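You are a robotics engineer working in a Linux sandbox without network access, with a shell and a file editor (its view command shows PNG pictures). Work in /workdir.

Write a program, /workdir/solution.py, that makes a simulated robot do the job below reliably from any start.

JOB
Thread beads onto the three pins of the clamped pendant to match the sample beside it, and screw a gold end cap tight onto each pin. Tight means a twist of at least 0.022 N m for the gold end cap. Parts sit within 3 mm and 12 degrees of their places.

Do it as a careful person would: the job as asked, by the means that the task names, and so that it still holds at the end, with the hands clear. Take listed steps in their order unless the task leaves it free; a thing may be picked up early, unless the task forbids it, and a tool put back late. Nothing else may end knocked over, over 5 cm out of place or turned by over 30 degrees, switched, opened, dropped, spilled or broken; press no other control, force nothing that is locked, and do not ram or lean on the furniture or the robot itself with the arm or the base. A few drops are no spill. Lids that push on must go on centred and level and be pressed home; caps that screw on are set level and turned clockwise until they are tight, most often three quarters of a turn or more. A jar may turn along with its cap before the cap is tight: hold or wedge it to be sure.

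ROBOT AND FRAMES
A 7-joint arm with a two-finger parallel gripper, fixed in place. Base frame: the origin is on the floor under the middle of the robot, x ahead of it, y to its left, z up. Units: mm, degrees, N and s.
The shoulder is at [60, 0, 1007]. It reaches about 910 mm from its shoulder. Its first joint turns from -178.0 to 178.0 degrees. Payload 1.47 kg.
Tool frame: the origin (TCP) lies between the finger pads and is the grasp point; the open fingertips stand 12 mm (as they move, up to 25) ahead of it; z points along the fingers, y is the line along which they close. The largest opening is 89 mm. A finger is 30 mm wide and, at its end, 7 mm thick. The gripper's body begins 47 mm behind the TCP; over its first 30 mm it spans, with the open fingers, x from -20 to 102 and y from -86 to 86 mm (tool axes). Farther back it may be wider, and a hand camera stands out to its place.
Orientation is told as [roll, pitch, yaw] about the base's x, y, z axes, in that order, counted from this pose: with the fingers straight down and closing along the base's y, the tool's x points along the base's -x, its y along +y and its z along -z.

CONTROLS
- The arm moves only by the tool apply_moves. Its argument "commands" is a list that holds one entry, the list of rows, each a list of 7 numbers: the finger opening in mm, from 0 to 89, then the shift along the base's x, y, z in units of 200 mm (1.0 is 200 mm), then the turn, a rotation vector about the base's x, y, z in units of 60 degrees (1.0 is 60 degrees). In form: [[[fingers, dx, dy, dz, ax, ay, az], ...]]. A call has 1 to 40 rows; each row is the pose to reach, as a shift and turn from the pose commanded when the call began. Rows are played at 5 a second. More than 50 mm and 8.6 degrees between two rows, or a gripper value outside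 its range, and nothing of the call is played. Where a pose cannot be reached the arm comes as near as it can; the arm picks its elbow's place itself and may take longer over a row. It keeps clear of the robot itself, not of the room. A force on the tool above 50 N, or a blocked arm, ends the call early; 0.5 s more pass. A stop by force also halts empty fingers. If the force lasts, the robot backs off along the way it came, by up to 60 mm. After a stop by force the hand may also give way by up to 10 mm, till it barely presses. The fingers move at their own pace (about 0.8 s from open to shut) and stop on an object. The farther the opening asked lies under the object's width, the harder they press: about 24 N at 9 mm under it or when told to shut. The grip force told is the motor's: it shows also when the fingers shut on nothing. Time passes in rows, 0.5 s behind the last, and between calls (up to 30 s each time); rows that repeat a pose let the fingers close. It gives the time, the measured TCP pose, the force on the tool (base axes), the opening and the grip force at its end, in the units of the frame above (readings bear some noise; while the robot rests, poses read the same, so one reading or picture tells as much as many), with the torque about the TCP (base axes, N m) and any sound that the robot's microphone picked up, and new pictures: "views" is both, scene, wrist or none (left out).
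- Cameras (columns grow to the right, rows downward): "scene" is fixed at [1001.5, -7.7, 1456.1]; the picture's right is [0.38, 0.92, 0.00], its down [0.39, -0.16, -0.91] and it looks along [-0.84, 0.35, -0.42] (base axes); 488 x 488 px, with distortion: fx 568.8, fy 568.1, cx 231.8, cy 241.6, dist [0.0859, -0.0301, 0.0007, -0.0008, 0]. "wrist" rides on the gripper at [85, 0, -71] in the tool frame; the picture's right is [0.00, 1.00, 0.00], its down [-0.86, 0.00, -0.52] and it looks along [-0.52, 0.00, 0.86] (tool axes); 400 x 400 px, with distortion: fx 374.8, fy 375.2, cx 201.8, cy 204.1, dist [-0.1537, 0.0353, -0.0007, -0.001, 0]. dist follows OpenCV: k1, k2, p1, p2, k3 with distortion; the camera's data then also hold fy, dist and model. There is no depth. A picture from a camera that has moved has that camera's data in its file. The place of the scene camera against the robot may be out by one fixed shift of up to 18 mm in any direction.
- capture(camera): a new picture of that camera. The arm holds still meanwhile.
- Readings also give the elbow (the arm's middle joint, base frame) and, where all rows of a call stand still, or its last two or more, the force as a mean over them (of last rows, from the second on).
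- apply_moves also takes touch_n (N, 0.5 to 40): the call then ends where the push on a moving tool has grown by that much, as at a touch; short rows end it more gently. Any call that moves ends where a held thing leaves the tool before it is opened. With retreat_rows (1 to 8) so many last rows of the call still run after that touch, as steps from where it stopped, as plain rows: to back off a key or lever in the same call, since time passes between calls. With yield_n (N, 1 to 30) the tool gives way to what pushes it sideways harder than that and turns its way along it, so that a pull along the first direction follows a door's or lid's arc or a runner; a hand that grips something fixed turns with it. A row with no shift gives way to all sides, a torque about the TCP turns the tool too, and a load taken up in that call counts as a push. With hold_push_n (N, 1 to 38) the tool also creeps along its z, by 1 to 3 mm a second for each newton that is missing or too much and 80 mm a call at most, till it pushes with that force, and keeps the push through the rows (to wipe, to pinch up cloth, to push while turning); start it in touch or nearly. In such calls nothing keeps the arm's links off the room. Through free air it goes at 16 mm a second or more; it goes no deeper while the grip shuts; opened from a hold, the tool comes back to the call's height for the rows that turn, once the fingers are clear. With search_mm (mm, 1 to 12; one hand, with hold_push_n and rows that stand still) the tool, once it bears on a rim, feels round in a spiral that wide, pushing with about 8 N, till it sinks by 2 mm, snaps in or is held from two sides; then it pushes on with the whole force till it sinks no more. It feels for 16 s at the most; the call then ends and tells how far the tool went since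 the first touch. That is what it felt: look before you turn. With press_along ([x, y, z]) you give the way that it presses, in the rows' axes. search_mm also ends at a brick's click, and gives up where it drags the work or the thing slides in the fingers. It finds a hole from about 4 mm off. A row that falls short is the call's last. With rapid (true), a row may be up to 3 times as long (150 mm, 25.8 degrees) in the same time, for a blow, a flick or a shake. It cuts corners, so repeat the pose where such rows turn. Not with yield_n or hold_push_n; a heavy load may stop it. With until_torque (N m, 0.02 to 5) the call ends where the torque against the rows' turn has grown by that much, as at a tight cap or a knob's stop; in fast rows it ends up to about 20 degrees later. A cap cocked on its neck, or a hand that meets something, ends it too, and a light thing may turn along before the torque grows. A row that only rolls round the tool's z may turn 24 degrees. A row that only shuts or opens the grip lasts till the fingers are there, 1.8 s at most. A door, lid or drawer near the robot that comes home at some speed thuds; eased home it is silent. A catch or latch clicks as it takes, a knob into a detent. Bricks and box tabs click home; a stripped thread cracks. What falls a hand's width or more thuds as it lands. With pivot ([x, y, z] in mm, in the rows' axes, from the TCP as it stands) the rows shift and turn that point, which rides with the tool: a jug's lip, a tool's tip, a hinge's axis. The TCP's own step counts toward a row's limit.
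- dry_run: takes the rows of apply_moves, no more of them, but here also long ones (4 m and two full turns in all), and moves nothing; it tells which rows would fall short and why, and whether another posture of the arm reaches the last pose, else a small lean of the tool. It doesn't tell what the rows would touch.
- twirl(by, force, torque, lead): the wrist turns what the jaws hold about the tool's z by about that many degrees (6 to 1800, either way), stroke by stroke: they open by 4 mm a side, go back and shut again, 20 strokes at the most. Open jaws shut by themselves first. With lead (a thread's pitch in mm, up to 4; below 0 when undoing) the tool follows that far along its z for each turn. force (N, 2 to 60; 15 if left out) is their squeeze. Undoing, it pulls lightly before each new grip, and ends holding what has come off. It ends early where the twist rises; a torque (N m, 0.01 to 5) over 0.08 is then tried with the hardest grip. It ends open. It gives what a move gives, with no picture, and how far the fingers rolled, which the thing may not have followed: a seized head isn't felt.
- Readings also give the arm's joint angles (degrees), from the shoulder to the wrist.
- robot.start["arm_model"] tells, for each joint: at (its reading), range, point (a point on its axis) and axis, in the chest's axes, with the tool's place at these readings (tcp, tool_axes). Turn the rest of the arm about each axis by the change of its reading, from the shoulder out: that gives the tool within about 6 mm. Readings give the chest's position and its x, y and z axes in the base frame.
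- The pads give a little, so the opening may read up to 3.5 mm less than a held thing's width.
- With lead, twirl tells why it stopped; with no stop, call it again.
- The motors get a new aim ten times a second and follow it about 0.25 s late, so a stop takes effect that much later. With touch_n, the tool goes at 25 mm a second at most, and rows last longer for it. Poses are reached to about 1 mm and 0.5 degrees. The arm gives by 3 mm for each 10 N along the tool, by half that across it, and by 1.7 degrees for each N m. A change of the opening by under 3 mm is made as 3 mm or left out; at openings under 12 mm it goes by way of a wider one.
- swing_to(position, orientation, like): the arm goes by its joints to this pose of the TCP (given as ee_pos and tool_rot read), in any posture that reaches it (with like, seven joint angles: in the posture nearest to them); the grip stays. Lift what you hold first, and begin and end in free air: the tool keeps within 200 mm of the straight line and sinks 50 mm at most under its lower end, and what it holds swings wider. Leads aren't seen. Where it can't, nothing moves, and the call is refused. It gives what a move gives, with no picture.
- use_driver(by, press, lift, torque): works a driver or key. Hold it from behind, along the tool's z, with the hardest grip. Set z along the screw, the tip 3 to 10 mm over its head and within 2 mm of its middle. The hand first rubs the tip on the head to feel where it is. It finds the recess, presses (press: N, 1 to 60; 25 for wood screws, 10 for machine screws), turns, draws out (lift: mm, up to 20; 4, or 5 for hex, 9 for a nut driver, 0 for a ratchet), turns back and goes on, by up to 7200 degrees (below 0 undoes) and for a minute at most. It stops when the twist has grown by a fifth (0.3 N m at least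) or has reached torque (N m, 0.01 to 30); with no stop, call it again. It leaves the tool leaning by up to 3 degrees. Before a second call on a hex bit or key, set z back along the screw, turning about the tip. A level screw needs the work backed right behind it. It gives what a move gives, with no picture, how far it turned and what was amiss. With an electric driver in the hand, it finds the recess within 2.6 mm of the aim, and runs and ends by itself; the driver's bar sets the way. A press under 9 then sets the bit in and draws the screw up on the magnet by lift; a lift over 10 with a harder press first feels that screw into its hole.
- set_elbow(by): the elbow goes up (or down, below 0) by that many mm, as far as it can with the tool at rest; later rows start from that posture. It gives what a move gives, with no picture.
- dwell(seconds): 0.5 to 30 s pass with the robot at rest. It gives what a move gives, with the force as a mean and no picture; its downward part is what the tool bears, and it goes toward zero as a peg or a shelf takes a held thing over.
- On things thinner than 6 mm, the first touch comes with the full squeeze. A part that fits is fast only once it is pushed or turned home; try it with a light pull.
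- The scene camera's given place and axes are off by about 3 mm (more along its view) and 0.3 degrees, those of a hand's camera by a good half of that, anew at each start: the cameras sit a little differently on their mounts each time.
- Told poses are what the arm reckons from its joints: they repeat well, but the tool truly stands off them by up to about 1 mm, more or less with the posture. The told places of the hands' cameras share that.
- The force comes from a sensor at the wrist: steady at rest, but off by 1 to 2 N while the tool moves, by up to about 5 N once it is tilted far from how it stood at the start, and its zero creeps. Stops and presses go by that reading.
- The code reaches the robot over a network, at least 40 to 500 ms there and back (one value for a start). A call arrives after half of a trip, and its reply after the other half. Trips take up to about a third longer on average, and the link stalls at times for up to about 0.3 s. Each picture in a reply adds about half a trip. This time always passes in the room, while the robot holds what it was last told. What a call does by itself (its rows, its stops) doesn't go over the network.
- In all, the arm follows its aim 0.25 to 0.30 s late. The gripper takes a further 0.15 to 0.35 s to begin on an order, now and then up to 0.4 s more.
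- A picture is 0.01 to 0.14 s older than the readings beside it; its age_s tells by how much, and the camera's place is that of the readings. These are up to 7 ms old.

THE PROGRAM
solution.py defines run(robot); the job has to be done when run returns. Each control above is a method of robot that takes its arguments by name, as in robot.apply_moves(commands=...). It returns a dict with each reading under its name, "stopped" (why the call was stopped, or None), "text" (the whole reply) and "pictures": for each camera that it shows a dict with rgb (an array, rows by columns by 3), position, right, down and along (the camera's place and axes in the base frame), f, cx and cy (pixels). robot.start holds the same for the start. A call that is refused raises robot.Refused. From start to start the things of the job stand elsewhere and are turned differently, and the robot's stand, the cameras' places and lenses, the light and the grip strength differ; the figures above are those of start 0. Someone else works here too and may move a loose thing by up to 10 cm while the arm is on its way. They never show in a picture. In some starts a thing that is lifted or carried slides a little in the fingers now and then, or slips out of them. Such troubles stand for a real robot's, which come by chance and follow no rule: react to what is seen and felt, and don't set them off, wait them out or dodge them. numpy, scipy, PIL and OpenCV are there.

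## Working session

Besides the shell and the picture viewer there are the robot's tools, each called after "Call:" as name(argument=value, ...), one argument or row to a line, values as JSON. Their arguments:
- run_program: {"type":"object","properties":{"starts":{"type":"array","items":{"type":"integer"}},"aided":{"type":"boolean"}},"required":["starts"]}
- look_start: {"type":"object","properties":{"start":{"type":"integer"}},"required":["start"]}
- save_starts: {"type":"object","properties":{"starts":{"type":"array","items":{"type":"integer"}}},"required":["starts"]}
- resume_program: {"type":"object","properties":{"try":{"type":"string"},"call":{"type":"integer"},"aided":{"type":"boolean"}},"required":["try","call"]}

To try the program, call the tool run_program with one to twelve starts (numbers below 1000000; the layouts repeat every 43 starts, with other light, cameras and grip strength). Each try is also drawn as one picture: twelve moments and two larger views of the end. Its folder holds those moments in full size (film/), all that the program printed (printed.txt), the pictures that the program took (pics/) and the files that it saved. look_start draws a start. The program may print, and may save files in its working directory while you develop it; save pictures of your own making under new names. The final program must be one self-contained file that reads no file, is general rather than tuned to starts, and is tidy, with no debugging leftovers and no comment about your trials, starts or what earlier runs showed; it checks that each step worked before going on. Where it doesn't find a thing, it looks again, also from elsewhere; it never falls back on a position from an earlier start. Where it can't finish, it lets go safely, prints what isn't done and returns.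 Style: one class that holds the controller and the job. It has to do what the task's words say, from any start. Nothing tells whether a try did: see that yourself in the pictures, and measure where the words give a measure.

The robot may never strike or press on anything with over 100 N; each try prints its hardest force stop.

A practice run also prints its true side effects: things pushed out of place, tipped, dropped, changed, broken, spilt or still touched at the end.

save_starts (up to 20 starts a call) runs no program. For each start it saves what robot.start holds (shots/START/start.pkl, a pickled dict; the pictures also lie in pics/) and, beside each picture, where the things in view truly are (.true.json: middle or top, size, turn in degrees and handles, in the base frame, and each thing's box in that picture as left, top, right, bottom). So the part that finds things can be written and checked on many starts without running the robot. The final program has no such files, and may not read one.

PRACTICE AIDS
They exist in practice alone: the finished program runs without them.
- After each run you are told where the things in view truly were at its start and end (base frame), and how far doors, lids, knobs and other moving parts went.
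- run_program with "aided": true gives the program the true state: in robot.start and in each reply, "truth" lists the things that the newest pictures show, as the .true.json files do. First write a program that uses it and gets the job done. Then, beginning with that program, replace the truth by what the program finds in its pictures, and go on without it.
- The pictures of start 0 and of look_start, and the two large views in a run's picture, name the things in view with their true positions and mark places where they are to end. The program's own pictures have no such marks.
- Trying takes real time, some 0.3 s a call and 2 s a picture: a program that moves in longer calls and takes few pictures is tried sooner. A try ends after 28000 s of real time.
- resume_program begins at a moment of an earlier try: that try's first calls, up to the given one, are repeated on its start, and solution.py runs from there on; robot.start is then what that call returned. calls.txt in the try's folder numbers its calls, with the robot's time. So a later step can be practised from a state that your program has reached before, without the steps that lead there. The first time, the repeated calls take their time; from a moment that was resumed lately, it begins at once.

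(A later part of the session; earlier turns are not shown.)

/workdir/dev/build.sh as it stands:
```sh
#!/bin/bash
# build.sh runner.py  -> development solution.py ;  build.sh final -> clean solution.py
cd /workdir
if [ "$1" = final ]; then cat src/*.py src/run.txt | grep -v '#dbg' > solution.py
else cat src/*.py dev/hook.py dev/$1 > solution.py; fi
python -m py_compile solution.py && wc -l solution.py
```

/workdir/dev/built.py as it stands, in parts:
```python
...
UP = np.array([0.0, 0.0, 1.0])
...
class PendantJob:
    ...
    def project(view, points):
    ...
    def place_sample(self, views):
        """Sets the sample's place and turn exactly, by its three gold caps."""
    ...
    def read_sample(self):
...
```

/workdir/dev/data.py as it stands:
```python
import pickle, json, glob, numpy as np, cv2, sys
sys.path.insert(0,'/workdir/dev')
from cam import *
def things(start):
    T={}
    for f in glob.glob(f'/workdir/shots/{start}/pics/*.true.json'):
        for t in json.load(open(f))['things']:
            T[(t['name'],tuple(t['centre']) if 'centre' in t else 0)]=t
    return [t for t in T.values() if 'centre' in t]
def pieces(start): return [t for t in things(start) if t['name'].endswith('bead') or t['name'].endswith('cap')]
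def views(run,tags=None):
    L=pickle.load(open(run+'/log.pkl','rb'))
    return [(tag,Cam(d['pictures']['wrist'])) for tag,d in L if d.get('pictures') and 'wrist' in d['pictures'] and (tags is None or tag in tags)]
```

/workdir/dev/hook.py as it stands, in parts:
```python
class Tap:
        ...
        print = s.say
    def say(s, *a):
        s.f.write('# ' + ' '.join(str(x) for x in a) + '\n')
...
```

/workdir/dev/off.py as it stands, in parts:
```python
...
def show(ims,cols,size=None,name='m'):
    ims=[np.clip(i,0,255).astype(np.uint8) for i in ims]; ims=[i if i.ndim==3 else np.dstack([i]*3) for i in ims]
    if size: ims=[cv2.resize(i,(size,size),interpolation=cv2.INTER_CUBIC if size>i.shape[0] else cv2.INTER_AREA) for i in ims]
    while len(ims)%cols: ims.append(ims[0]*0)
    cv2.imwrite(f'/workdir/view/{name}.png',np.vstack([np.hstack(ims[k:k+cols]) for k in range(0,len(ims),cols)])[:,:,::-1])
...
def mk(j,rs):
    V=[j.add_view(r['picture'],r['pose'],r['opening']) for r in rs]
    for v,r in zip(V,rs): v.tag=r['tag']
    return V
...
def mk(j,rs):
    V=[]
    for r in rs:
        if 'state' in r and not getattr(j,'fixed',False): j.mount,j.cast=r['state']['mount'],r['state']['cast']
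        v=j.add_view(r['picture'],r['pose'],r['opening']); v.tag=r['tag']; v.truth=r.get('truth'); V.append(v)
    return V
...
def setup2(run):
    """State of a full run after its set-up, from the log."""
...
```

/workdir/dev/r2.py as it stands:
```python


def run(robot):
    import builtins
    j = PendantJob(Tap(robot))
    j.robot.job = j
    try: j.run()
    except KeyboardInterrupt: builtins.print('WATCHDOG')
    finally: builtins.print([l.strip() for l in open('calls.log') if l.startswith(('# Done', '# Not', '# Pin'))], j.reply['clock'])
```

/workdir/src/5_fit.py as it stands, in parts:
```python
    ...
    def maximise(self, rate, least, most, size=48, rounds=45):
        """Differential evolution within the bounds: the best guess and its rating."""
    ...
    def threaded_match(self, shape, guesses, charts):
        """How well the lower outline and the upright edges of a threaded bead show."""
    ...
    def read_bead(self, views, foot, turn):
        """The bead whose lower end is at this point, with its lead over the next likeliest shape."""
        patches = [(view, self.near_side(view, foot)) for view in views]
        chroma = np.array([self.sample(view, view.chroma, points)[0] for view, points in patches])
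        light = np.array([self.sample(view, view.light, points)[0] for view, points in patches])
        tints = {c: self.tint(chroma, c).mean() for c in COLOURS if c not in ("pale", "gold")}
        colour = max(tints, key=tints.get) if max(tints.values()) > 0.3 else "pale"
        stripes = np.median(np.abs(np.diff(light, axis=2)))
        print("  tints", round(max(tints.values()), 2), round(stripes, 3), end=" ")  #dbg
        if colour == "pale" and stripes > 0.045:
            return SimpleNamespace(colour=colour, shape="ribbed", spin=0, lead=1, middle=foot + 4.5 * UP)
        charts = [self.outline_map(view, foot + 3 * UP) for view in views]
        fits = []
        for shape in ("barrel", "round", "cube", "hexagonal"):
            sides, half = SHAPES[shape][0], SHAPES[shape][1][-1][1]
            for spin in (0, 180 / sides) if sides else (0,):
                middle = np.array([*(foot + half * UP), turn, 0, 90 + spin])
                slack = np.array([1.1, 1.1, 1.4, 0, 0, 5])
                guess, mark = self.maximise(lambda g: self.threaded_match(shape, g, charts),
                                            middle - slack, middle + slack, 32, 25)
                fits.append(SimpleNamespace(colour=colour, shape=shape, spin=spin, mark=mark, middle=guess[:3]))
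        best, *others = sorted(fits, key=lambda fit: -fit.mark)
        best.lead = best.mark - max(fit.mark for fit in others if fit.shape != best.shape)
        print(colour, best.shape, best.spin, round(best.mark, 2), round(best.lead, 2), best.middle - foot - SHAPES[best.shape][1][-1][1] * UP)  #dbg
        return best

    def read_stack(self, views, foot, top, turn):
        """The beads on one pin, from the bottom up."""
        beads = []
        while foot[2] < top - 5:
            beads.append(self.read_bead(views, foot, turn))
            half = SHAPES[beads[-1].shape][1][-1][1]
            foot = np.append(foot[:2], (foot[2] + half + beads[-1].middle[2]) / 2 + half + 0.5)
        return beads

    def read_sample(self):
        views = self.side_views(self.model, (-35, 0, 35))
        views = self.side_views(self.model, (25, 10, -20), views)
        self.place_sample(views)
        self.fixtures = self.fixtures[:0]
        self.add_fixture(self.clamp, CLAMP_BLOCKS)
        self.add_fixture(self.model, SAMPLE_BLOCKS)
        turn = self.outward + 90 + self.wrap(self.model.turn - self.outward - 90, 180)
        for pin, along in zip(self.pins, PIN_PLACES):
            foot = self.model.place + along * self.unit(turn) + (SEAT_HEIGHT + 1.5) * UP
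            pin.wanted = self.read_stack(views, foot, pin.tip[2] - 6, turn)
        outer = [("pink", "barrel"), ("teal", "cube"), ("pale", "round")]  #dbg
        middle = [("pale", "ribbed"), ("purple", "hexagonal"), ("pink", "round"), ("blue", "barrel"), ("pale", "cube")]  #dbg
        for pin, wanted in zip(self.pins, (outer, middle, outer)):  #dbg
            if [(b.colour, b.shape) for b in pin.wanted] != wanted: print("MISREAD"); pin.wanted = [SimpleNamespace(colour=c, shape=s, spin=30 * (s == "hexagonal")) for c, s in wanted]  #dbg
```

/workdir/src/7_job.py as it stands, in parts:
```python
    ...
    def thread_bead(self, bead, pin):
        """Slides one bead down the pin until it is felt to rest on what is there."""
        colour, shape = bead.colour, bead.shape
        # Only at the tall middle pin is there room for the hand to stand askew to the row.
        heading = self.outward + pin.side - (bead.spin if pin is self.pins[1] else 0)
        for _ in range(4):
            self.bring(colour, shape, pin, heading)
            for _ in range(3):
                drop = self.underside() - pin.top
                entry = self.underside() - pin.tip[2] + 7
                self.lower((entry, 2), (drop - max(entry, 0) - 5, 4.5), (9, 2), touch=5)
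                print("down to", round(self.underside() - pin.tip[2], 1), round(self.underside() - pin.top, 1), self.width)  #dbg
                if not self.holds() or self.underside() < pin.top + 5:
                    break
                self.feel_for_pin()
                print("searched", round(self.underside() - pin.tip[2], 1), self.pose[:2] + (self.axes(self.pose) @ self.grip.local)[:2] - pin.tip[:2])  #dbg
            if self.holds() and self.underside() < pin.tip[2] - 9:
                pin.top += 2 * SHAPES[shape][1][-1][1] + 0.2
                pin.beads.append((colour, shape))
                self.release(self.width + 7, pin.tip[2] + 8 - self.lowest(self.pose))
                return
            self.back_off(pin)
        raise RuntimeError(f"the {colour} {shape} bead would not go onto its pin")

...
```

Call:
run_program(
  starts=[0,40,2,5],
  aided=true,
)

```text
start 0: the program crashed; ended at 72 s after 26 calls; force stops 0; side effects: none; picture: runs/018_start0/film.png
truly, at the start (base frame, mm): pink barrel bead middle [320.0, 232.0, 952.0], turned -29.0 degrees; teal cube bead middle [95.0, 334.0, 946.0], turned 38.0 degrees; white round bead middle [408.0, 348.0, 947.0], turned -165.0 degrees; silver ribbed bead middle [107.0, 467.0, 949.0], turned -78.0 degrees; purple hexagonal bead middle [412.0, 138.0, 949.0], turned 162.0 degrees; pink round bead middle [319.0, 397.0, 947.0], turned -4.0 degrees; blue barrel bead middle [288.0, 183.0, 952.0], turned -40.0 degrees; white cube bead middle [163.0, 501.0, 951.0], turned 158.0 degrees; pink barrel bead middle [327.0, 349.0, 947.0], turned -70.0 degrees; teal cube bead middle [176.0, 256.0, 946.0], turned 142.0 degrees; white round bead middle [61.0, 484.0, 947.0], turned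 3.0 degrees; gold end cap middle [157.0, 419.0, 952.0], turned -45.0 degrees; gold end cap middle [480.0, 269.0, 947.0], turned 170.0 degrees; gold end cap middle [353.0, 195.0, 952.0], turned -49.0 degrees; sample pendant stand middle [426.0, 42.0, 1014.0], turned -51.0 degrees; pink cube bead middle [348.0, 124.0, 951.0], turned -29.0 degrees
truly, at the end (base frame, mm): pink barrel bead middle [320.0, 232.0, 952.0], turned -29.0 degrees; teal cube bead middle [95.0, 334.0, 946.0], turned 38.0 degrees; white round bead middle [408.0, 348.0, 947.0], turned -165.0 degrees; silver ribbed bead middle [107.0, 467.0, 949.0], turned -78.0 degrees; purple hexagonal bead middle [412.0, 138.0, 949.0], turned 162.0 degrees; pink round bead middle [319.0, 397.0, 947.0], turned -4.0 degrees; blue barrel bead middle [288.0, 183.0, 952.0], turned -40.0 degrees; white cube bead middle [163.0, 501.0, 951.0], turned 158.0 degrees; pink barrel bead middle [327.0, 349.0, 947.0], turned -70.0 degrees; teal cube bead middle [176.0, 256.0, 946.0], turned 142.0 degrees; white round bead middle [61.0, 484.0, 947.0], turned 3.0 degrees; gold end cap middle [157.0, 419.0, 952.0], turned -45.0 degrees; gold end cap middle [480.0, 269.0, 947.0], turned 170.0 degrees; gold end cap middle [353.0, 195.0, 952.0], turned -49.0 degrees; sample pendant stand middle [426.0, 42.0, 1014.0], turned -51.0 degrees; pink cube bead middle [348.0, 124.0, 951.0], turned -29.0 degrees
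truly, parts that move: bench scale tare button slides from 0 (shut) to 2 (open) mm: -0 at the start, -0 to -0 on the way, -0 at the end
[] 71.7
Traceback (most recent call last):
  File "solution.py", line 1354, in run
    try: j.run()
         ~~~~~^^
  File "solution.py", line 1298, in run
    self.work()
    ~~~~~~~~~^^
  File "solution.py", line 1286, in work
    self.read_sample()
    ~~~~~~~~~~~~~~~~^^
  File "solution.py", line 971, in read_sample
    pin.wanted = self.read_stack(views, foot, pin.tip[2] - 6, turn)
                 ~~~~~~~~~~~~~~~^^^^^^^^^^^^^^^^^^^^^^^^^^^^^^^^^^^
  File "solution.py", line 956, in read_stack
    beads.append(self.read_bead(views, foot, turn))
                 ~~~~~~~~~~~~~~^^^^^^^^^^^^^^^^^^^
  File "solution.py", line 934, in read_bead
    print("  tints", round(max(tints.values()), 2), round(stripes, 3), end=" ")  #dbg
    ~~~~~^^^^^^^^^^^^^^^^^^^^^^^^^^^^^^^^^^^^^^^^^^^^^^^^^^^^^^^^^^^^^^^^^^^^^^
TypeError: Tap.say() got an unexpected keyword argument 'end'

start 40: the program crashed; ended at 73 s after 28 calls; force stops 0; side effects: none; picture: runs/018_start40/film.png
truly, at the start (base frame, mm): pink barrel bead middle [489.0, 148.0, 947.0], turned 66.0 degrees; teal cube bead middle [341.0, 248.0, 951.0], turned -69.0 degrees; white round bead middle [485.0, -97.0, 952.0], turned 131.0 degrees; silver ribbed bead middle [371.0, 395.0, 944.0], turned 57.0 degrees; purple hexagonal bead middle [419.0, -193.0, 946.0], turned 160.0 degrees; pink round bead middle [442.0, 199.0, 952.0], turned -69.0 degrees; blue barrel bead middle [311.0, 8.0, 947.0], turned 7.0 degrees; white cube bead middle [478.0, 236.0, 947.0], turned 69.0 degrees; pink barrel bead middle [392.0, 198.0, 952.0], turned -69.0 degrees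; teal cube bead middle [360.0, -53.0, 951.0], turned -66.0 degrees; white round bead middle [472.0, 378.0, 947.0], turned 105.0 degrees; gold end cap middle [391.0, 248.0, 952.0], turned -89.0 degrees; gold end cap middle [518.0, -105.0, 947.0], turned 170.0 degrees; gold end cap middle [407.0, -107.0, 951.0], turned 92.0 degrees; pink cube bead middle [363.0, -140.0, 951.0], turned -72.0 degrees; flocked bead board middle [414.0, -91.0, 942.0], turned -89.0 degrees
truly, at the end (base frame, mm): pink barrel bead middle [489.0, 148.0, 947.0], turned 66.0 degrees; teal cube bead middle [341.0, 248.0, 951.0], turned -69.0 degrees; white round bead middle [485.0, -97.0, 952.0], turned 131.0 degrees; silver ribbed bead middle [371.0, 395.0, 944.0], turned 57.0 degrees; purple hexagonal bead middle [419.0, -193.0, 946.0], turned 160.0 degrees; pink round bead middle [442.0, 199.0, 952.0], turned -69.0 degrees; blue barrel bead middle [311.0, 8.0, 947.0], turned 7.0 degrees; white cube bead middle [478.0, 236.0, 947.0], turned 69.0 degrees; pink barrel bead middle [392.0, 198.0, 952.0], turned -69.0 degrees; teal cube bead middle [360.0, -53.0, 951.0], turned -66.0 degrees; white round bead middle [472.0, 378.0, 947.0], turned 105.0 degrees; gold end cap middle [391.0, 248.0, 952.0], turned -89.0 degrees; gold end cap middle [518.0, -105.0, 947.0], turned 170.0 degrees; gold end cap middle [407.0, -107.0, 951.0], turned 92.0 degrees; sample pendant stand middle [389.0, -247.0, 1014.0], turned -108.0 degrees; pink cube bead middle [363.0, -140.0, 951.0], turned -72.0 degrees
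truly, parts that move: bench scale tare button slides from 0 (shut) to 2 (open) mm: -0 at the start, -0 to -0 on the way, -0 at the end
[] 72.9
Traceback (most recent call last):
  File "solution.py", line 1354, in run
    try: j.run()
         ~~~~~^^
  File "solution.py", line 1298, in run
    self.work()
    ~~~~~~~~~^^
  File "solution.py", line 1286, in work
    self.read_sample()
    ~~~~~~~~~~~~~~~~^^
  File "solution.py", line 971, in read_sample
    pin.wanted = self.read_stack(views, foot, pin.tip[2] - 6, turn)
                 ~~~~~~~~~~~~~~~^^^^^^^^^^^^^^^^^^^^^^^^^^^^^^^^^^^
  File "solution.py", line 956, in read_stack
    beads.append(self.read_bead(views, foot, turn))
                 ~~~~~~~~~~~~~~^^^^^^^^^^^^^^^^^^^
  File "solution.py", line 934, in read_bead
    print("  tints", round(max(tints.values()), 2), round(stripes, 3), end=" ")  #dbg
    ~~~~~^^^^^^^^^^^^^^^^^^^^^^^^^^^^^^^^^^^^^^^^^^^^^^^^^^^^^^^^^^^^^^^^^^^^^^
TypeError: Tap.say() got an unexpected keyword argument 'end'

start 2: the program crashed; ended at 71 s after 28 calls; force stops 0; side effects: none; picture: runs/018_start2/film.png
truly, at the start (base frame, mm): pink barrel bead middle [333.0, 415.0, 947.0], turned -179.0 degrees; teal cube bead middle [89.0, 361.0, 951.0], turned 126.0 degrees; white round bead middle [369.0, 350.0, 947.0], turned -92.0 degrees; silver ribbed bead middle [-14.0, 509.0, 944.0], turned -78.0 degrees; purple hexagonal bead middle [476.0, 225.0, 946.0], turned -105.0 degrees; pink round bead middle [207.0, 391.0, 947.0], turned -134.0 degrees; blue barrel bead middle [296.0, 138.0, 947.0], turned 108.0 degrees; white cube bead middle [56.0, 516.0, 946.0], turned -34.0 degrees; pink barrel bead middle [232.0, 450.0, 947.0], turned 180.0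 degrees; teal cube bead middle [208.0, 247.0, 946.0], turned -155.0 degrees; white round bead middle [10.0, 551.0, 947.0], turned -78.0 degrees; gold end cap middle [107.0, 420.0, 952.0], turned 63.0 degrees; gold end cap middle [504.0, 259.0, 947.0], turned -4.0 degrees; gold end cap middle [344.0, 218.0, 952.0], turned 28.0 degrees; teal barrel bead middle [130.0, 355.0, 952.0], turned -20.0 degrees; flocked bead board middle [124.0, 425.0, 942.0], turned -40.0 degrees
truly, at the end (base frame, mm): pink barrel bead middle [333.0, 415.0, 947.0], turned -179.0 degrees; teal cube bead middle [89.0, 361.0, 951.0], turned 126.0 degrees; white round bead middle [369.0, 350.0, 947.0], turned -92.0 degrees; silver ribbed bead middle [-14.0, 509.0, 944.0], turned -78.0 degrees; purple hexagonal bead middle [476.0, 225.0, 946.0], turned -105.0 degrees; pink round bead middle [207.0, 391.0, 947.0], turned -134.0 degrees; blue barrel bead middle [296.0, 138.0, 947.0], turned 108.0 degrees; white cube bead middle [56.0, 516.0, 946.0], turned -34.0 degrees; pink barrel bead middle [232.0, 450.0, 947.0], turned 180.0 degrees; teal cube bead middle [208.0, 247.0, 946.0], turned -155.0 degrees; white round bead middle [10.0, 551.0, 947.0], turned -78.0 degrees; gold end cap middle [107.0, 420.0, 952.0], turned 63.0 degrees; gold end cap middle [504.0, 259.0, 947.0], turned -4.0 degrees; gold end cap middle [344.0, 218.0, 952.0], turned 28.0 degrees; sample pendant stand middle [398.0, 91.0, 1014.0], turned -39.0 degrees; pink cube bead middle [341.0, 164.0, 951.0], turned -25.0 degrees
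truly, parts that move: bench scale tare button slides from 0 (shut) to 2 (open) mm: -0 at the start, -0 to -0 on the way, -0 at the end
[] 71.0
Traceback (most recent call last):
  File "solution.py", line 1354, in run
    try: j.run()
         ~~~~~^^
  File "solution.py", line 1298, in run
    self.work()
    ~~~~~~~~~^^
  File "solution.py", line 1286, in work
    self.read_sample()
    ~~~~~~~~~~~~~~~~^^
  File "solution.py", line 971, in read_sample
    pin.wanted = self.read_stack(views, foot, pin.tip[2] - 6, turn)
                 ~~~~~~~~~~~~~~~^^^^^^^^^^^^^^^^^^^^^^^^^^^^^^^^^^^
  File "solution.py", line 956, in read_stack
    beads.append(self.read_bead(views, foot, turn))
                 ~~~~~~~~~~~~~~^^^^^^^^^^^^^^^^^^^
  File "solution.py", line 934, in read_bead
    print("  tints", round(max(tints.values()), 2), round(stripes, 3), end=" ")  #dbg
    ~~~~~^^^^^^^^^^^^^^^^^^^^^^^^^^^^^^^^^^^^^^^^^^^^^^^^^^^^^^^^^^^^^^^^^^^^^^
TypeError: Tap.say() got an unexpected keyword argument 'end'

start 5: the program crashed; ended at 89 s after 29 calls; force stops 0; side effects: none; picture: runs/018_start5/film.png
truly, at the start (base frame, mm): pink barrel bead middle [258.0, 368.0, 947.0], turned -78.0 degrees; teal cube bead middle [57.0, 477.0, 951.0], turned -32.0 degrees; white round bead middle [398.0, 403.0, 947.0], turned 96.0 degrees; silver ribbed bead middle [9.0, 581.0, 944.0], turned -29.0 degrees; purple hexagonal bead middle [382.0, 280.0, 951.0], turned -27.0 degrees; pink round bead middle [210.0, 575.0, 947.0], turned 3.0 degrees; blue barrel bead middle [311.0, 281.0, 952.0], turned -27.0 degrees; white cube bead middle [110.0, 550.0, 951.0], turned 27.0 degrees; pink barrel bead middle [143.0, 501.0, 952.0], turned -145.0 degrees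; teal cube bead middle [210.0, 340.0, 946.0], turned -148.0 degrees; white round bead middle [34.0, 619.0, 947.0], turned -87.0 degrees; gold end cap middle [68.0, 521.0, 952.0], turned -73.0 degrees; gold end cap middle [522.0, 282.0, 947.0], turned 89.0 degrees; gold end cap middle [357.0, 338.0, 952.0], turned 63.0 degrees; pink cube bead middle [346.0, 245.0, 951.0], turned -27.0 degrees; flocked bead board middle [348.0, 316.0, 942.0], turned -47.0 degrees
truly, at the end (base frame, mm): pink barrel bead middle [258.0, 368.0, 947.0], turned -78.0 degrees; teal cube bead middle [57.0, 477.0, 951.0], turned -32.0 degrees; white round bead middle [398.0, 403.0, 947.0], turned 96.0 degrees; silver ribbed bead middle [9.0, 581.0, 944.0], turned -29.0 degrees; purple hexagonal bead middle [382.0, 280.0, 951.0], turned -27.0 degrees; pink round bead middle [210.0, 575.0, 947.0], turned 3.0 degrees; blue barrel bead middle [311.0, 281.0, 952.0], turned -27.0 degrees; white cube bead middle [110.0, 550.0, 951.0], turned 27.0 degrees; pink barrel bead middle [143.0, 501.0, 952.0], turned -145.0 degrees; teal cube bead middle [210.0, 340.0, 946.0], turned -148.0 degrees; white round bead middle [34.0, 619.0, 947.0], turned -87.0 degrees; gold end cap middle [68.0, 521.0, 952.0], turned -73.0 degrees; gold end cap middle [522.0, 282.0, 947.0], turned 89.0 degrees; gold end cap middle [357.0, 338.0, 952.0], turned 63.0 degrees; sample pendant stand middle [431.0, 139.0, 1014.0], turned -59.0 degrees; pink cube bead middle [346.0, 245.0, 951.0], turned -27.0 degrees
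truly, parts that move: bench scale tare button slides from 0 (shut) to 2 (open) mm: -0 at the start, -0 to -0 on the way, -0 at the end
[] 88.6
Traceback (most recent call last):
  File "solution.py", line 1354, in run
    try: j.run()
         ~~~~~^^
  File "solution.py", line 1298, in run
    self.work()
    ~~~~~~~~~^^
  File "solution.py", line 1286, in work
    self.read_sample()
    ~~~~~~~~~~~~~~~~^^
  File "solution.py", line 971, in read_sample
    pin.wanted = self.read_stack(views, foot, pin.tip[2] - 6, turn)
                 ~~~~~~~~~~~~~~~^^^^^^^^^^^^^^^^^^^^^^^^^^^^^^^^^^^
  File "solution.py", line 956, in read_stack
    beads.append(self.read_bead(views, foot, turn))
                 ~~~~~~~~~~~~~~^^^^^^^^^^^^^^^^^^^
  File "solution.py", line 934, in read_bead
    print("  tints", round(max(tints.values()), 2), round(stripes, 3), end=" ")  #dbg
    ~~~~~^^^^^^^^^^^^^^^^^^^^^^^^^^^^^^^^^^^^^^^^^^^^^^^^^^^^^^^^^^^^^^^^^^^^^^
TypeError: Tap.say() got an unexpected keyword argument 'end'
```

```bash
cd /workdir; sed -i "s/    def say(s, \*a):/    def say(s, *a, end='\\\\n'):/; s/for x in a) + '\\\\n')/for x in a) + end)/" dev/hook.py; grep -n -A1 'def say' dev/hook.py; cd dev; cat > t18.py <<'E'
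from off import *
sel=eval(sys.argv[1])
for run in sys.argv[2:]:
    j=setup2(run); j.pins=[SimpleNamespace(tip=np.append(f[:2],j.bench+h)) for f,h in zip(j.feet,(118.3,140,118.3))]
    V=mk(j,[r for r in j.rs if 'side_views' in r['tag']]); V=[V[k] for k in sel]; j.side_views=lambda *a:V
    print(run); t=time.time(); j.read_sample(); print(time.time()-t)
E
(python t18.py 0,1,2 018_start{0,2,5,40} > /tmp/a.txt &  python t18.py 0,1,2,3,4,5 018_start{0,2,5,40} > /tmp/b.txt; wait); paste <(cut -c1-70 /tmp/a.txt | awk '{printf "%-70s\n",$0}') <(cut -c1-80 /tmp/b.txt)
```

```text
14:    def say(s, *a, end='\n'):
15-        s.f.write('# ' + ' '.join(str(x) for x in a) + end)
018_start0                                                            	018_start0
placed [423.73  42.84 939.2 ] 129.0390256947452 [33.67 34.09]         	placed [423.66  42.91 939.2 ] 129.1441094631092 [33.84 33.98]
  tints 0.99 0.017 pink barrel 0 0.31 0.1 [-0.21  0.15  0.26]         	  tints 1.0 0.019 pink barrel 0 0.33 0.17 [-0.6  -0.11 -0.35]
  tints 0.86 0.006 teal cube 0 0.66 0.3 [-0.2   0.08 -0.27]           	  tints 0.92 0.008 teal cube 0 0.67 0.4 [-0.37 -0.11 -0.36]
  tints 0.01 0.015 pale round 0 0.46 0.17 [-0.35 -0.4  -0.99]         	  tints 0.0 0.017 pale round 0 0.48 0.17 [-0.26 -0.04 -0.56]
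  tints 0.0 0.091   tints 0.8 0.01 purple hexagonal 0 0.33 0.12 [-1.1 	  tints 0.01 0.089   tints 0.85 0.007 purple hexagonal 0 0.3 0.13 [-0.9  -0.67 -
  tints 1.0 0.016 pink round 0 0.48 0.18 [-0.02  0.01 -0.01]          	  tints 1.0 0.014 pink round 0 0.49 0.16 [-0.22 -0.17 -0.48]
  tints 0.91 0.032 blue barrel 0 0.52 0.19 [-0.04  0.34 -0.36]        	  tints 0.92 0.021 blue barrel 0 0.49 0.2 [-0.24  0.07 -1.04]
  tints 0.0 0.008 pale cube 0 0.78 0.38 [ 0.25  0.07 -1.23]           	  tints 0.0 0.006 pale cube 0 0.69 0.44 [-0.15 -0.17 -1.13]
  tints 0.99 0.024 pink barrel 0 0.22 0.01 [-0.95 -1.05 -0.52]        	  tints 1.0 0.021 pink barrel 0 0.27 0.13 [-0.59 -0.66 -0.21]
  tints 0.83 0.007 teal cube 0 0.58 0.25 [ 0.07 -0.07 -0.04]          	  tints 0.9 0.006 teal cube 0 0.61 0.36 [-0.07 -0.2  -0.59]
  tints 0.01 0.013 pale round 0 0.56 0.12 [ 0.12 -0.23 -0.27]         	  tints 0.0 0.01 pale round 0 0.51 0.16 [-0.14 -0.28 -0.38]
5.893957853317261                                                     	10.886547327041626
018_start2                                                            	018_start2
placed [400.14  90.74 940.1 ] 141.00915655857145 [33.43 34.11]        	placed [399.8   90.96 940.1 ] 141.2173262529978 [33.85 34.04]
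  tints 1.0 0.02 pink barrel 0 0.25 0.09 [-0.3   0.71 -0.46]          	  tints 1.0 0.019 pink barrel 0 0.35 0.18 [-0.32 -0.02 -0.85]
  tints 0.77 0.007 teal cube 0 0.6 0.29 [-0.29  0.13 -0.91]           	  tints 0.82 0.007 teal cube 0 0.63 0.36 [-0.03 -0.07 -0.84]
  tints 0.0 0.011 pale round 0 0.45 0.23 [-0.41 -0.07 -1.21]          	  tints 0.0 0.014 pale round 0 0.46 0.26 [-0.04  0.01 -0.81]
  tints 0.01 0.082   tints 0.64 0.008 purple hexagonal 0 0.28 0.07 [ 0	  tints 0.01 0.08   tints 0.74 0.008 purple hexagonal 0 0.28 0.1 [ 0.18 -0.17 -1
  tints 1.0 0.012 pink round 0 0.43 0.19 [ 0.12  0.17 -1.11]          	  tints 1.0 0.013 pink round 0 0.44 0.18 [ 0.24  0.03 -0.94]
  tints 0.78 0.03 blue barrel 0 0.5 0.21 [ 0.09  0.75 -0.95]          	  tints 0.85 0.021 blue barrel 0 0.53 0.27 [ 0.15  0.34 -1.07]
  tints 0.0 0.008 pale cube 0 0.65 0.38 [ 0.38  0.26 -1.4 ]           	  tints 0.0 0.005 pale cube 0 0.6 0.36 [ 0.28  0.16 -1.4 ]
  tints 1.0 0.025 pink barrel 0 0.28 0.06 [0.76 0.33 0.  ]            	  tints 1.0 0.023 pink barrel 0 0.28 0.13 [ 0.13  0.2  -0.82]
  tints 0.82 0.008 teal cube 0 0.52 0.25 [ 0.27  0.24 -1.14]          	  tints 0.85 0.007 teal cube 0 0.61 0.4 [ 0.45  0.21 -0.87]
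  tints 0.03 0.017 pale round 0 0.51 0.05 [ 0.16  0.09 -1.1 ]         	  tints 0.01 0.015 pale round 0 0.47 0.12 [ 0.46  0.27 -0.8 ]
5.138682126998901                                                     	10.367788791656494
018_start5                                                            	018_start5
placed [428.75 139.33 939.8 ] 121.30413683244862 [33.64 34.68]        	placed [428.89 139.87 939.8 ] 121.30329417959685 [33.78 34.05]
  tints 0.99 0.022 pink cube 45.0 0.17 0.01 [-1.1  -0.89  0.51]       	  tints 0.98 0.02 pink barrel 0 0.19 0.05 [-1.1  -0.59  0.13]
  tints 0.8 0.015 teal cube 0 0.69 0.31 [-0.77  0.01  1.4 ]           	  tints 0.94 0.009 teal cube 0 0.65 0.36 [-0.84 -0.42 -0.32]
  tints 0.01 0.017 pale round 0 0.52 0.14 [-0.45  0.09  0.23]         	  tints 0.01 0.013 pale round 0 0.51 0.15 [-0.58 -0.27 -0.69]
  tints 0.0 0.071   tints 0.83 0.014 purple hexagonal 30.0 0.33 0.09 [	  tints 0.0 0.084   tints 0.83 0.012 purple hexagonal 30.0 0.31 0.11 [-0.31 -0.5
  tints 1.0 0.022 pink round 0 0.37 0.08 [0.02 0.29 0.04]             	  tints 1.0 0.02 pink round 0 0.43 0.11 [-0.28 -0.1  -0.42]
  tints 0.94 0.041 blue barrel 0 0.39 0.05 [ 0.68  0.61 -0.26]        	  tints 0.95 0.038 blue barrel 0 0.4 0.11 [ 0.35  0.17 -0.42]
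  tints 0.0 0.007 pale cube 0 0.74 0.38 [ 0.22  0.41 -1.4 ]           	  tints 0.0 0.005 pale cube 0 0.65 0.33 [ 0.04 -0.17 -1.39]
  tints 0.99 0.034 pink barrel 0 0.3 0.12 [-0.82  0.41 -0.33]         	  tints 0.99 0.033 pink barrel 0 0.31 0.15 [-0.17 -0.3   0.24]
  tints 0.82 0.008 teal cube 0 0.57 0.27 [ 0.    0.12 -0.2 ]          	  tints 0.84 0.008 teal cube 0 0.57 0.29 [-0.13 -0.36 -0.36]
  tints 0.06 0.018 pale round 0 0.47 0.07 [ 0.24  0.15 -0.27]         	  tints 0.03 0.02 pale round 0 0.47 0.11 [-0.06 -0.27 -0.61]
MISREAD                                                               	10.816460609436035
5.168609857559204                                                     	018_start40
018_start40                                                           	placed [ 388.76 -245.74  939.5 ] 72.99479626052681 [33.79 34.25]
placed [ 388.64 -245.79  939.5 ] 73.00987921283142 [34.09 34.21]      	  tints 0.99 0.023 pink barrel 0 0.28 0.16 [-1.1   0.75  0.01]
  tints 0.99 0.023 pink barrel 0 0.28 0.13 [-0.32  0.39  0.65]        	  tints 0.98 0.006 teal cube 0 0.67 0.4 [-0.79  0.37 -0.37]
  tints 0.97 0.006 teal cube 0 0.64 0.29 [-0.49  0.53 -0.5 ]          	  tints 0.03 0.011 pale round 0 0.49 0.14 [-0.77  0.53 -0.78]
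  tints 0.04 0.01 pale round 0 0.43 0.13 [-0.61  0.55 -0.97]          	  tints 0.0 0.077   tints 0.9 0.006 purple hexagonal 0 0.31 0.08 [-0.61  0.6  -0
  tints 0.0 0.071   tints 0.87 0.008 purple hexagonal 0 0.31 0.0 [-0.6	  tints 1.0 0.012 pink round 0 0.5 0.16 [-0.49  0.11 -0.56]
  tints 1.0 0.013 pink round 0 0.51 0.17 [-0.13 -0.03 -0.26]          	  tints 0.99 0.02 blue barrel 0 0.49 0.19 [-0.88  0.54 -0.82]
  tints 0.98 0.022 blue barrel 0 0.45 0.15 [ 0.08  0.94 -0.7 ]        	  tints 0.0 0.003 pale cube 0 0.55 0.26 [-0.17  0.24 -1.26]
  tints 0.0 0.004 pale cube 0 0.63 0.28 [ 0.31  0.27 -1.17]           	  tints 1.0 0.022 pink barrel 0 0.36 0.18 [-0.07  0.05 -0.01]
  tints 1.0 0.017 pink barrel 0 0.37 0.2 [ 0.75 -0.01  0.57]          	  tints 0.94 0.007 teal cube 0 0.66 0.43 [-0.09  0.07 -0.38]
  tints 0.92 0.008 teal cube 0 0.67 0.45 [ 0.29  0.19 -0.52]          	  tints 0.01 0.009 pale round 0 0.52 0.17 [-0.1   0.05 -0.73]
  tints 0.03 0.008 pale round 0 0.54 0.25 [ 0.15  0.07 -0.87]         	11.043769598007202
5.143014192581177                                                     	
```

```bash
cd /workdir; dev/build.sh r2.py; cd dev; cat > t24.py <<'E'
from off import *
ims=[]
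for run in sys.argv[1:]:
    j=setup2(run); j.pins=[SimpleNamespace(tip=np.append(f[:2],j.bench+h)) for f,h in zip(j.feet,(118.3,140,118.3))]
    V=mk(j,[r for r in j.rs if 'side_views' in r['tag']]); j.place_sample(V)
    for v in V:
        c=j.project(v,j.model.place+86*UP); im=cv2.getRectSubPix(v.rgb,(70,70),tuple(map(float,c))); ims.append(255*np.clip(im/np.percentile(im,97),0,1)**0.7)
show(ims,6,260)
E
python t24.py 018_start{0,2,5,40}
```

```text
1356 solution.py
placed [423.66  42.91 939.2 ] 129.1441094631092 [33.84 33.98]
placed [399.8   90.96 940.1 ] 141.2173262529978 [33.85 34.04]
placed [428.89 139.87 939.8 ] 121.30329417959685 [33.78 34.05]
placed [ 388.76 -245.74  939.5 ] 72.99479626052681 [33.79 34.25]
```

View /workdir/view/m.png

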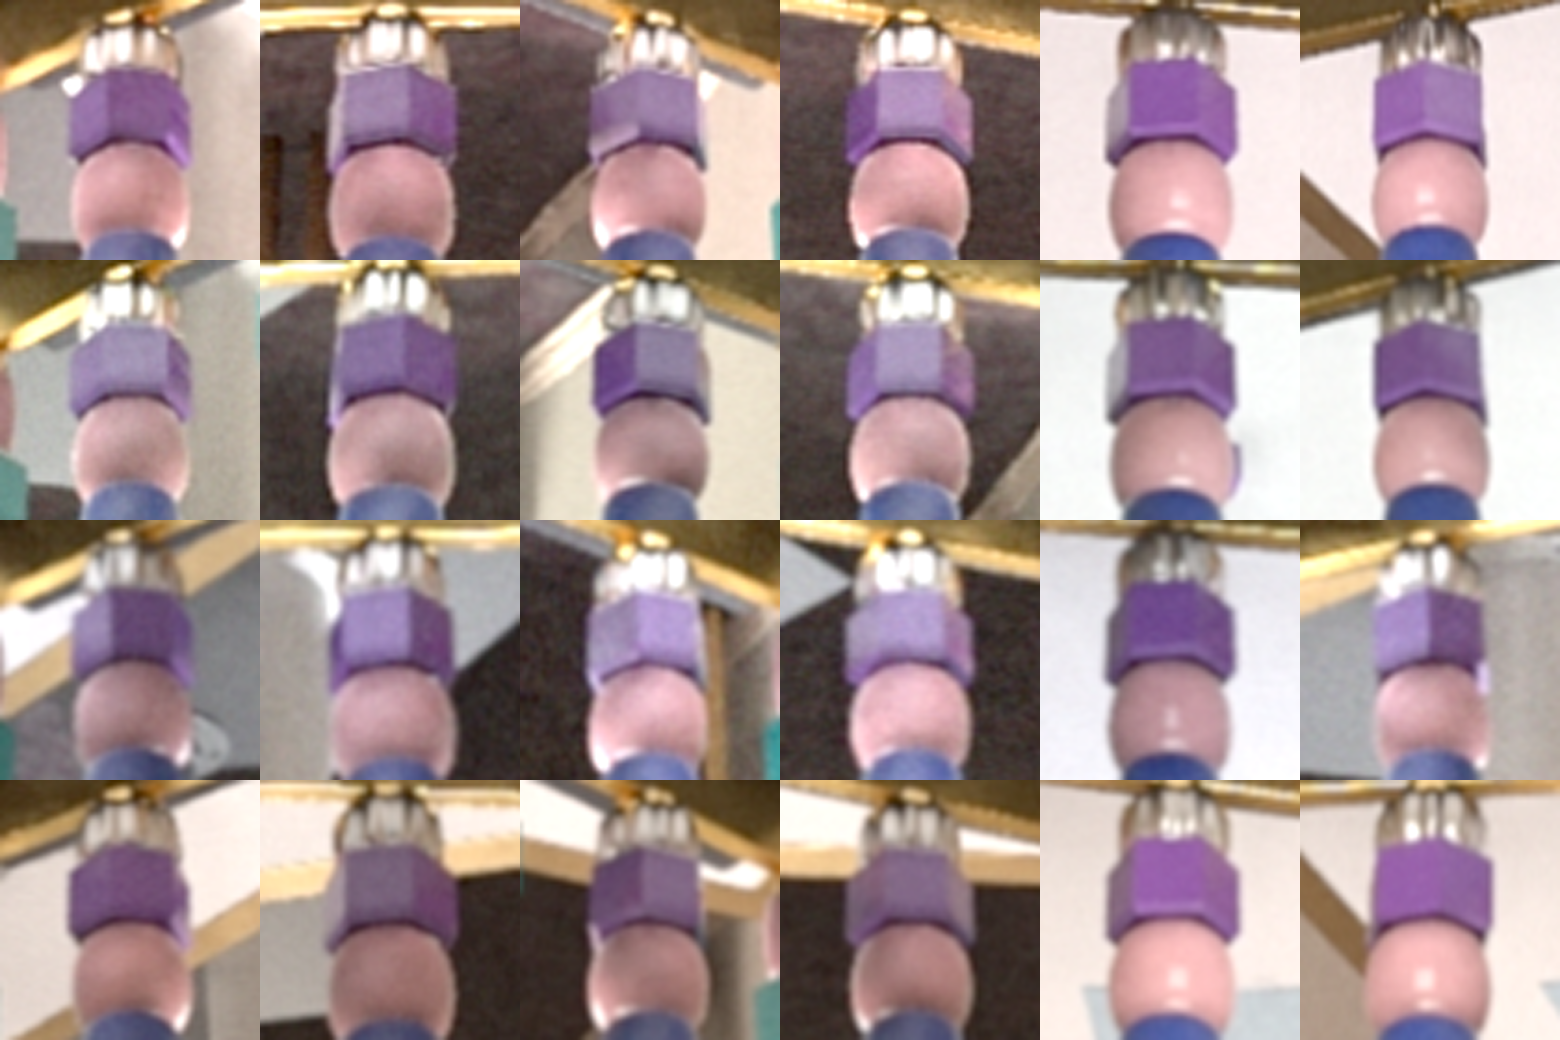

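```bash
cd /workdir; python - <<'E'
p='src/5_fit.py'; s=open(p).read()
a=s.index("            for spin in (0, 180 / sides) if sides else (0,):"); b=s.index("        best, *others = sorted(fits, key=lambda fit: -fit.mark)\n        best.lead")
s=s[:a]+'''            middle = np.array([*(foot + half * UP), turn, 0, 90])
            slack = np.array([1.1, 1.1, 1.4, 0, 0, 180 / sides if sides else 0])
            guess, mark = self.maximise(lambda g: self.threaded_match(shape, g, charts),
                                        middle - slack, middle + slack, 32, 25)
            fits.append(SimpleNamespace(colour=colour, shape=shape, spin=guess[5] - 90, mark=mark,
                                        middle=guess[:3]))
'''+s[b:]
s=s.replace("best.lead = best.mark - max(fit.mark for fit in others if fit.shape != best.shape)","best.lead = best.mark - others[0].mark")
s=s.replace("print(colour, best.shape, best.spin,","print(colour, best.shape, round(best.spin), others[0].shape[:3],")
s=s.replace('''middle=foot + 4.5 * UP)''','''middle=foot + 4.5 * UP)''')
s=s.replace('spin=30 * (s == "hexagonal")','spin=15 * (s == "hexagonal")')
open(p,'w').write(s)
p='src/7_job.py'; s=open(p).read()
s=s.replace('''        heading = self.outward + pin.side - (bead.spin if pin is self.pins[1] else 0)
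''','''        room = 45 if pin is self.pins[1] else 5
        heading = self.outward + pin.side + np.clip(bead.spin, -room, room)
''')
open(p,'w').write(s)
E
dev/build.sh r2.py; cd dev; (python t18.py 0,1,2,3,4,5 018_start{0,2} > /tmp/a.txt &  python t18.py 0,1,2,3,4,5 018_start{5,40} > /tmp/b.txt; wait); paste <(sed 's/ *tints \S* \S*//g' /tmp/a.txt | awk '{printf "%-70s\n",$0}') <(sed 's/ *tints \S* \S*//g' /tmp/b.txt)
```

```text
1357 solution.py
018_start0                                                            	018_start5
placed [423.66  42.91 939.2 ] 129.1441094631092 [33.84 33.98]         	placed [428.89 139.87 939.8 ] 121.30329417959685 [33.78 34.05]
 pink barrel 0 cub 0.33 0.17 [-0.6  -0.11 -0.35]                      	 pink barrel 0 cub 0.19 0.05 [-1.1  -0.59  0.13]
 teal cube -1 hex 0.67 0.36 [-0.37 -0.11 -0.33]                       	 teal cube -3 hex 0.65 0.33 [-0.78 -0.43 -0.31]
 pale round 0 hex 0.48 0.17 [-0.27 -0.04 -0.58]                       	 pale round 0 hex 0.51 0.11 [-0.58 -0.27 -0.69]
 purple hexagonal 15 cub 0.51 0.3 [-0.35 -0.2  -0.81]                 	 purple hexagonal 15 cub 0.55 0.28 [-0.45 -0.47 -0.36]
 pink round 0 hex 0.49 0.16 [-0.21 -0.18 -0.43]                       	 pink round 0 hex 0.43 0.11 [-0.29 -0.12 -0.4 ]
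 blue barrel 0 cub 0.49 0.2 [-0.2   0.09 -1.03]                       	 blue barrel 0 cub 0.4 0.08 [ 0.42  0.2  -0.41]
 pale cube -1 hex 0.69 0.4 [-0.17 -0.18 -1.11]                        	 pale cube -2 hex 0.65 0.32 [ 0.05 -0.17 -1.4 ]
 pink barrel 0 cub 0.27 0.08 [-0.6  -0.69 -0.17]                      	 pink barrel 0 cub 0.31 0.15 [-0.15 -0.29  0.24]
 teal cube -1 rou 0.61 0.36 [-0.08 -0.22 -0.63]                       	 teal cube -2 hex 0.57 0.27 [-0.13 -0.39 -0.36]
 pale round 0 hex 0.51 0.15 [-0.14 -0.28 -0.39]                       	 pale round 0 hex 0.47 0.07 [-0.06 -0.27 -0.6 ]
7.064408779144287                                                     	7.199517726898193
018_start2                                                            	018_start40
placed [399.8   90.96 940.1 ] 141.2173262529978 [33.85 34.04]         	placed [ 388.76 -245.74  939.5 ] 72.99479626052681 [33.79 34.25]
 pink barrel 0 cub 0.35 0.13 [-0.32 -0.02 -0.85]                      	 pink barrel 0 cub 0.28 0.14 [-1.1   0.75  0.01]
 teal cube -1 hex 0.63 0.32 [-0.04 -0.08 -0.87]                       	 teal cube -2 hex 0.67 0.39 [-0.81  0.38 -0.41]
 pale round 0 cub 0.46 0.25 [-0.05  0.01 -0.8 ]                       	 pale round 0 hex 0.49 0.14 [-0.78  0.55 -0.77]
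 purple hexagonal 13 cub 0.54 0.34 [ 0.09 -0.05 -1.32]                	 purple hexagonal 14 cub 0.56 0.33 [-0.56  0.25 -0.5 ]
 pink round 0 bar 0.44 0.18 [ 0.23  0.03 -0.9 ]                       	 pink round 0 hex 0.5 0.16 [-0.51  0.11 -0.59]
 blue barrel 0 cub 0.53 0.27 [ 0.17  0.35 -1.06]                      	 blue barrel 0 cub 0.49 0.17 [-0.89  0.56 -0.85]
 pale cube -2 hex 0.6 0.34 [ 0.28  0.16 -1.4 ]                        	 pale cube -1 hex 0.55 0.26 [-0.15  0.23 -1.27]
 pink barrel 0 cub 0.28 0.1 [ 0.11  0.2  -0.84]                       	 pink barrel 0 cub 0.36 0.18 [-0.07  0.03  0.02]
 teal cube -2 rou 0.61 0.4 [ 0.43  0.18 -0.83]                        	 teal cube 0 hex 0.66 0.4 [-0.06  0.06 -0.38]
 pale round 0 hex 0.46 0.12 [ 0.46  0.27 -0.81]                       	 pale round 0 hex 0.52 0.17 [-0.11  0.07 -0.75]
6.9029436111450195                                                    	7.359378099441528
```

```bash
cd /workdir; sed -i 's|/ 2 + half + 0.5)|/ 2 + half + 0.1)|; s|(SEAT_HEIGHT + 1.5) \* UP|(SEAT_HEIGHT + 1.2) * UP|' src/5_fit.py; dev/build.sh r2.py; python -m pyflakes solution.py 2>/dev/null | head
```

```text
1357 solution.py
```

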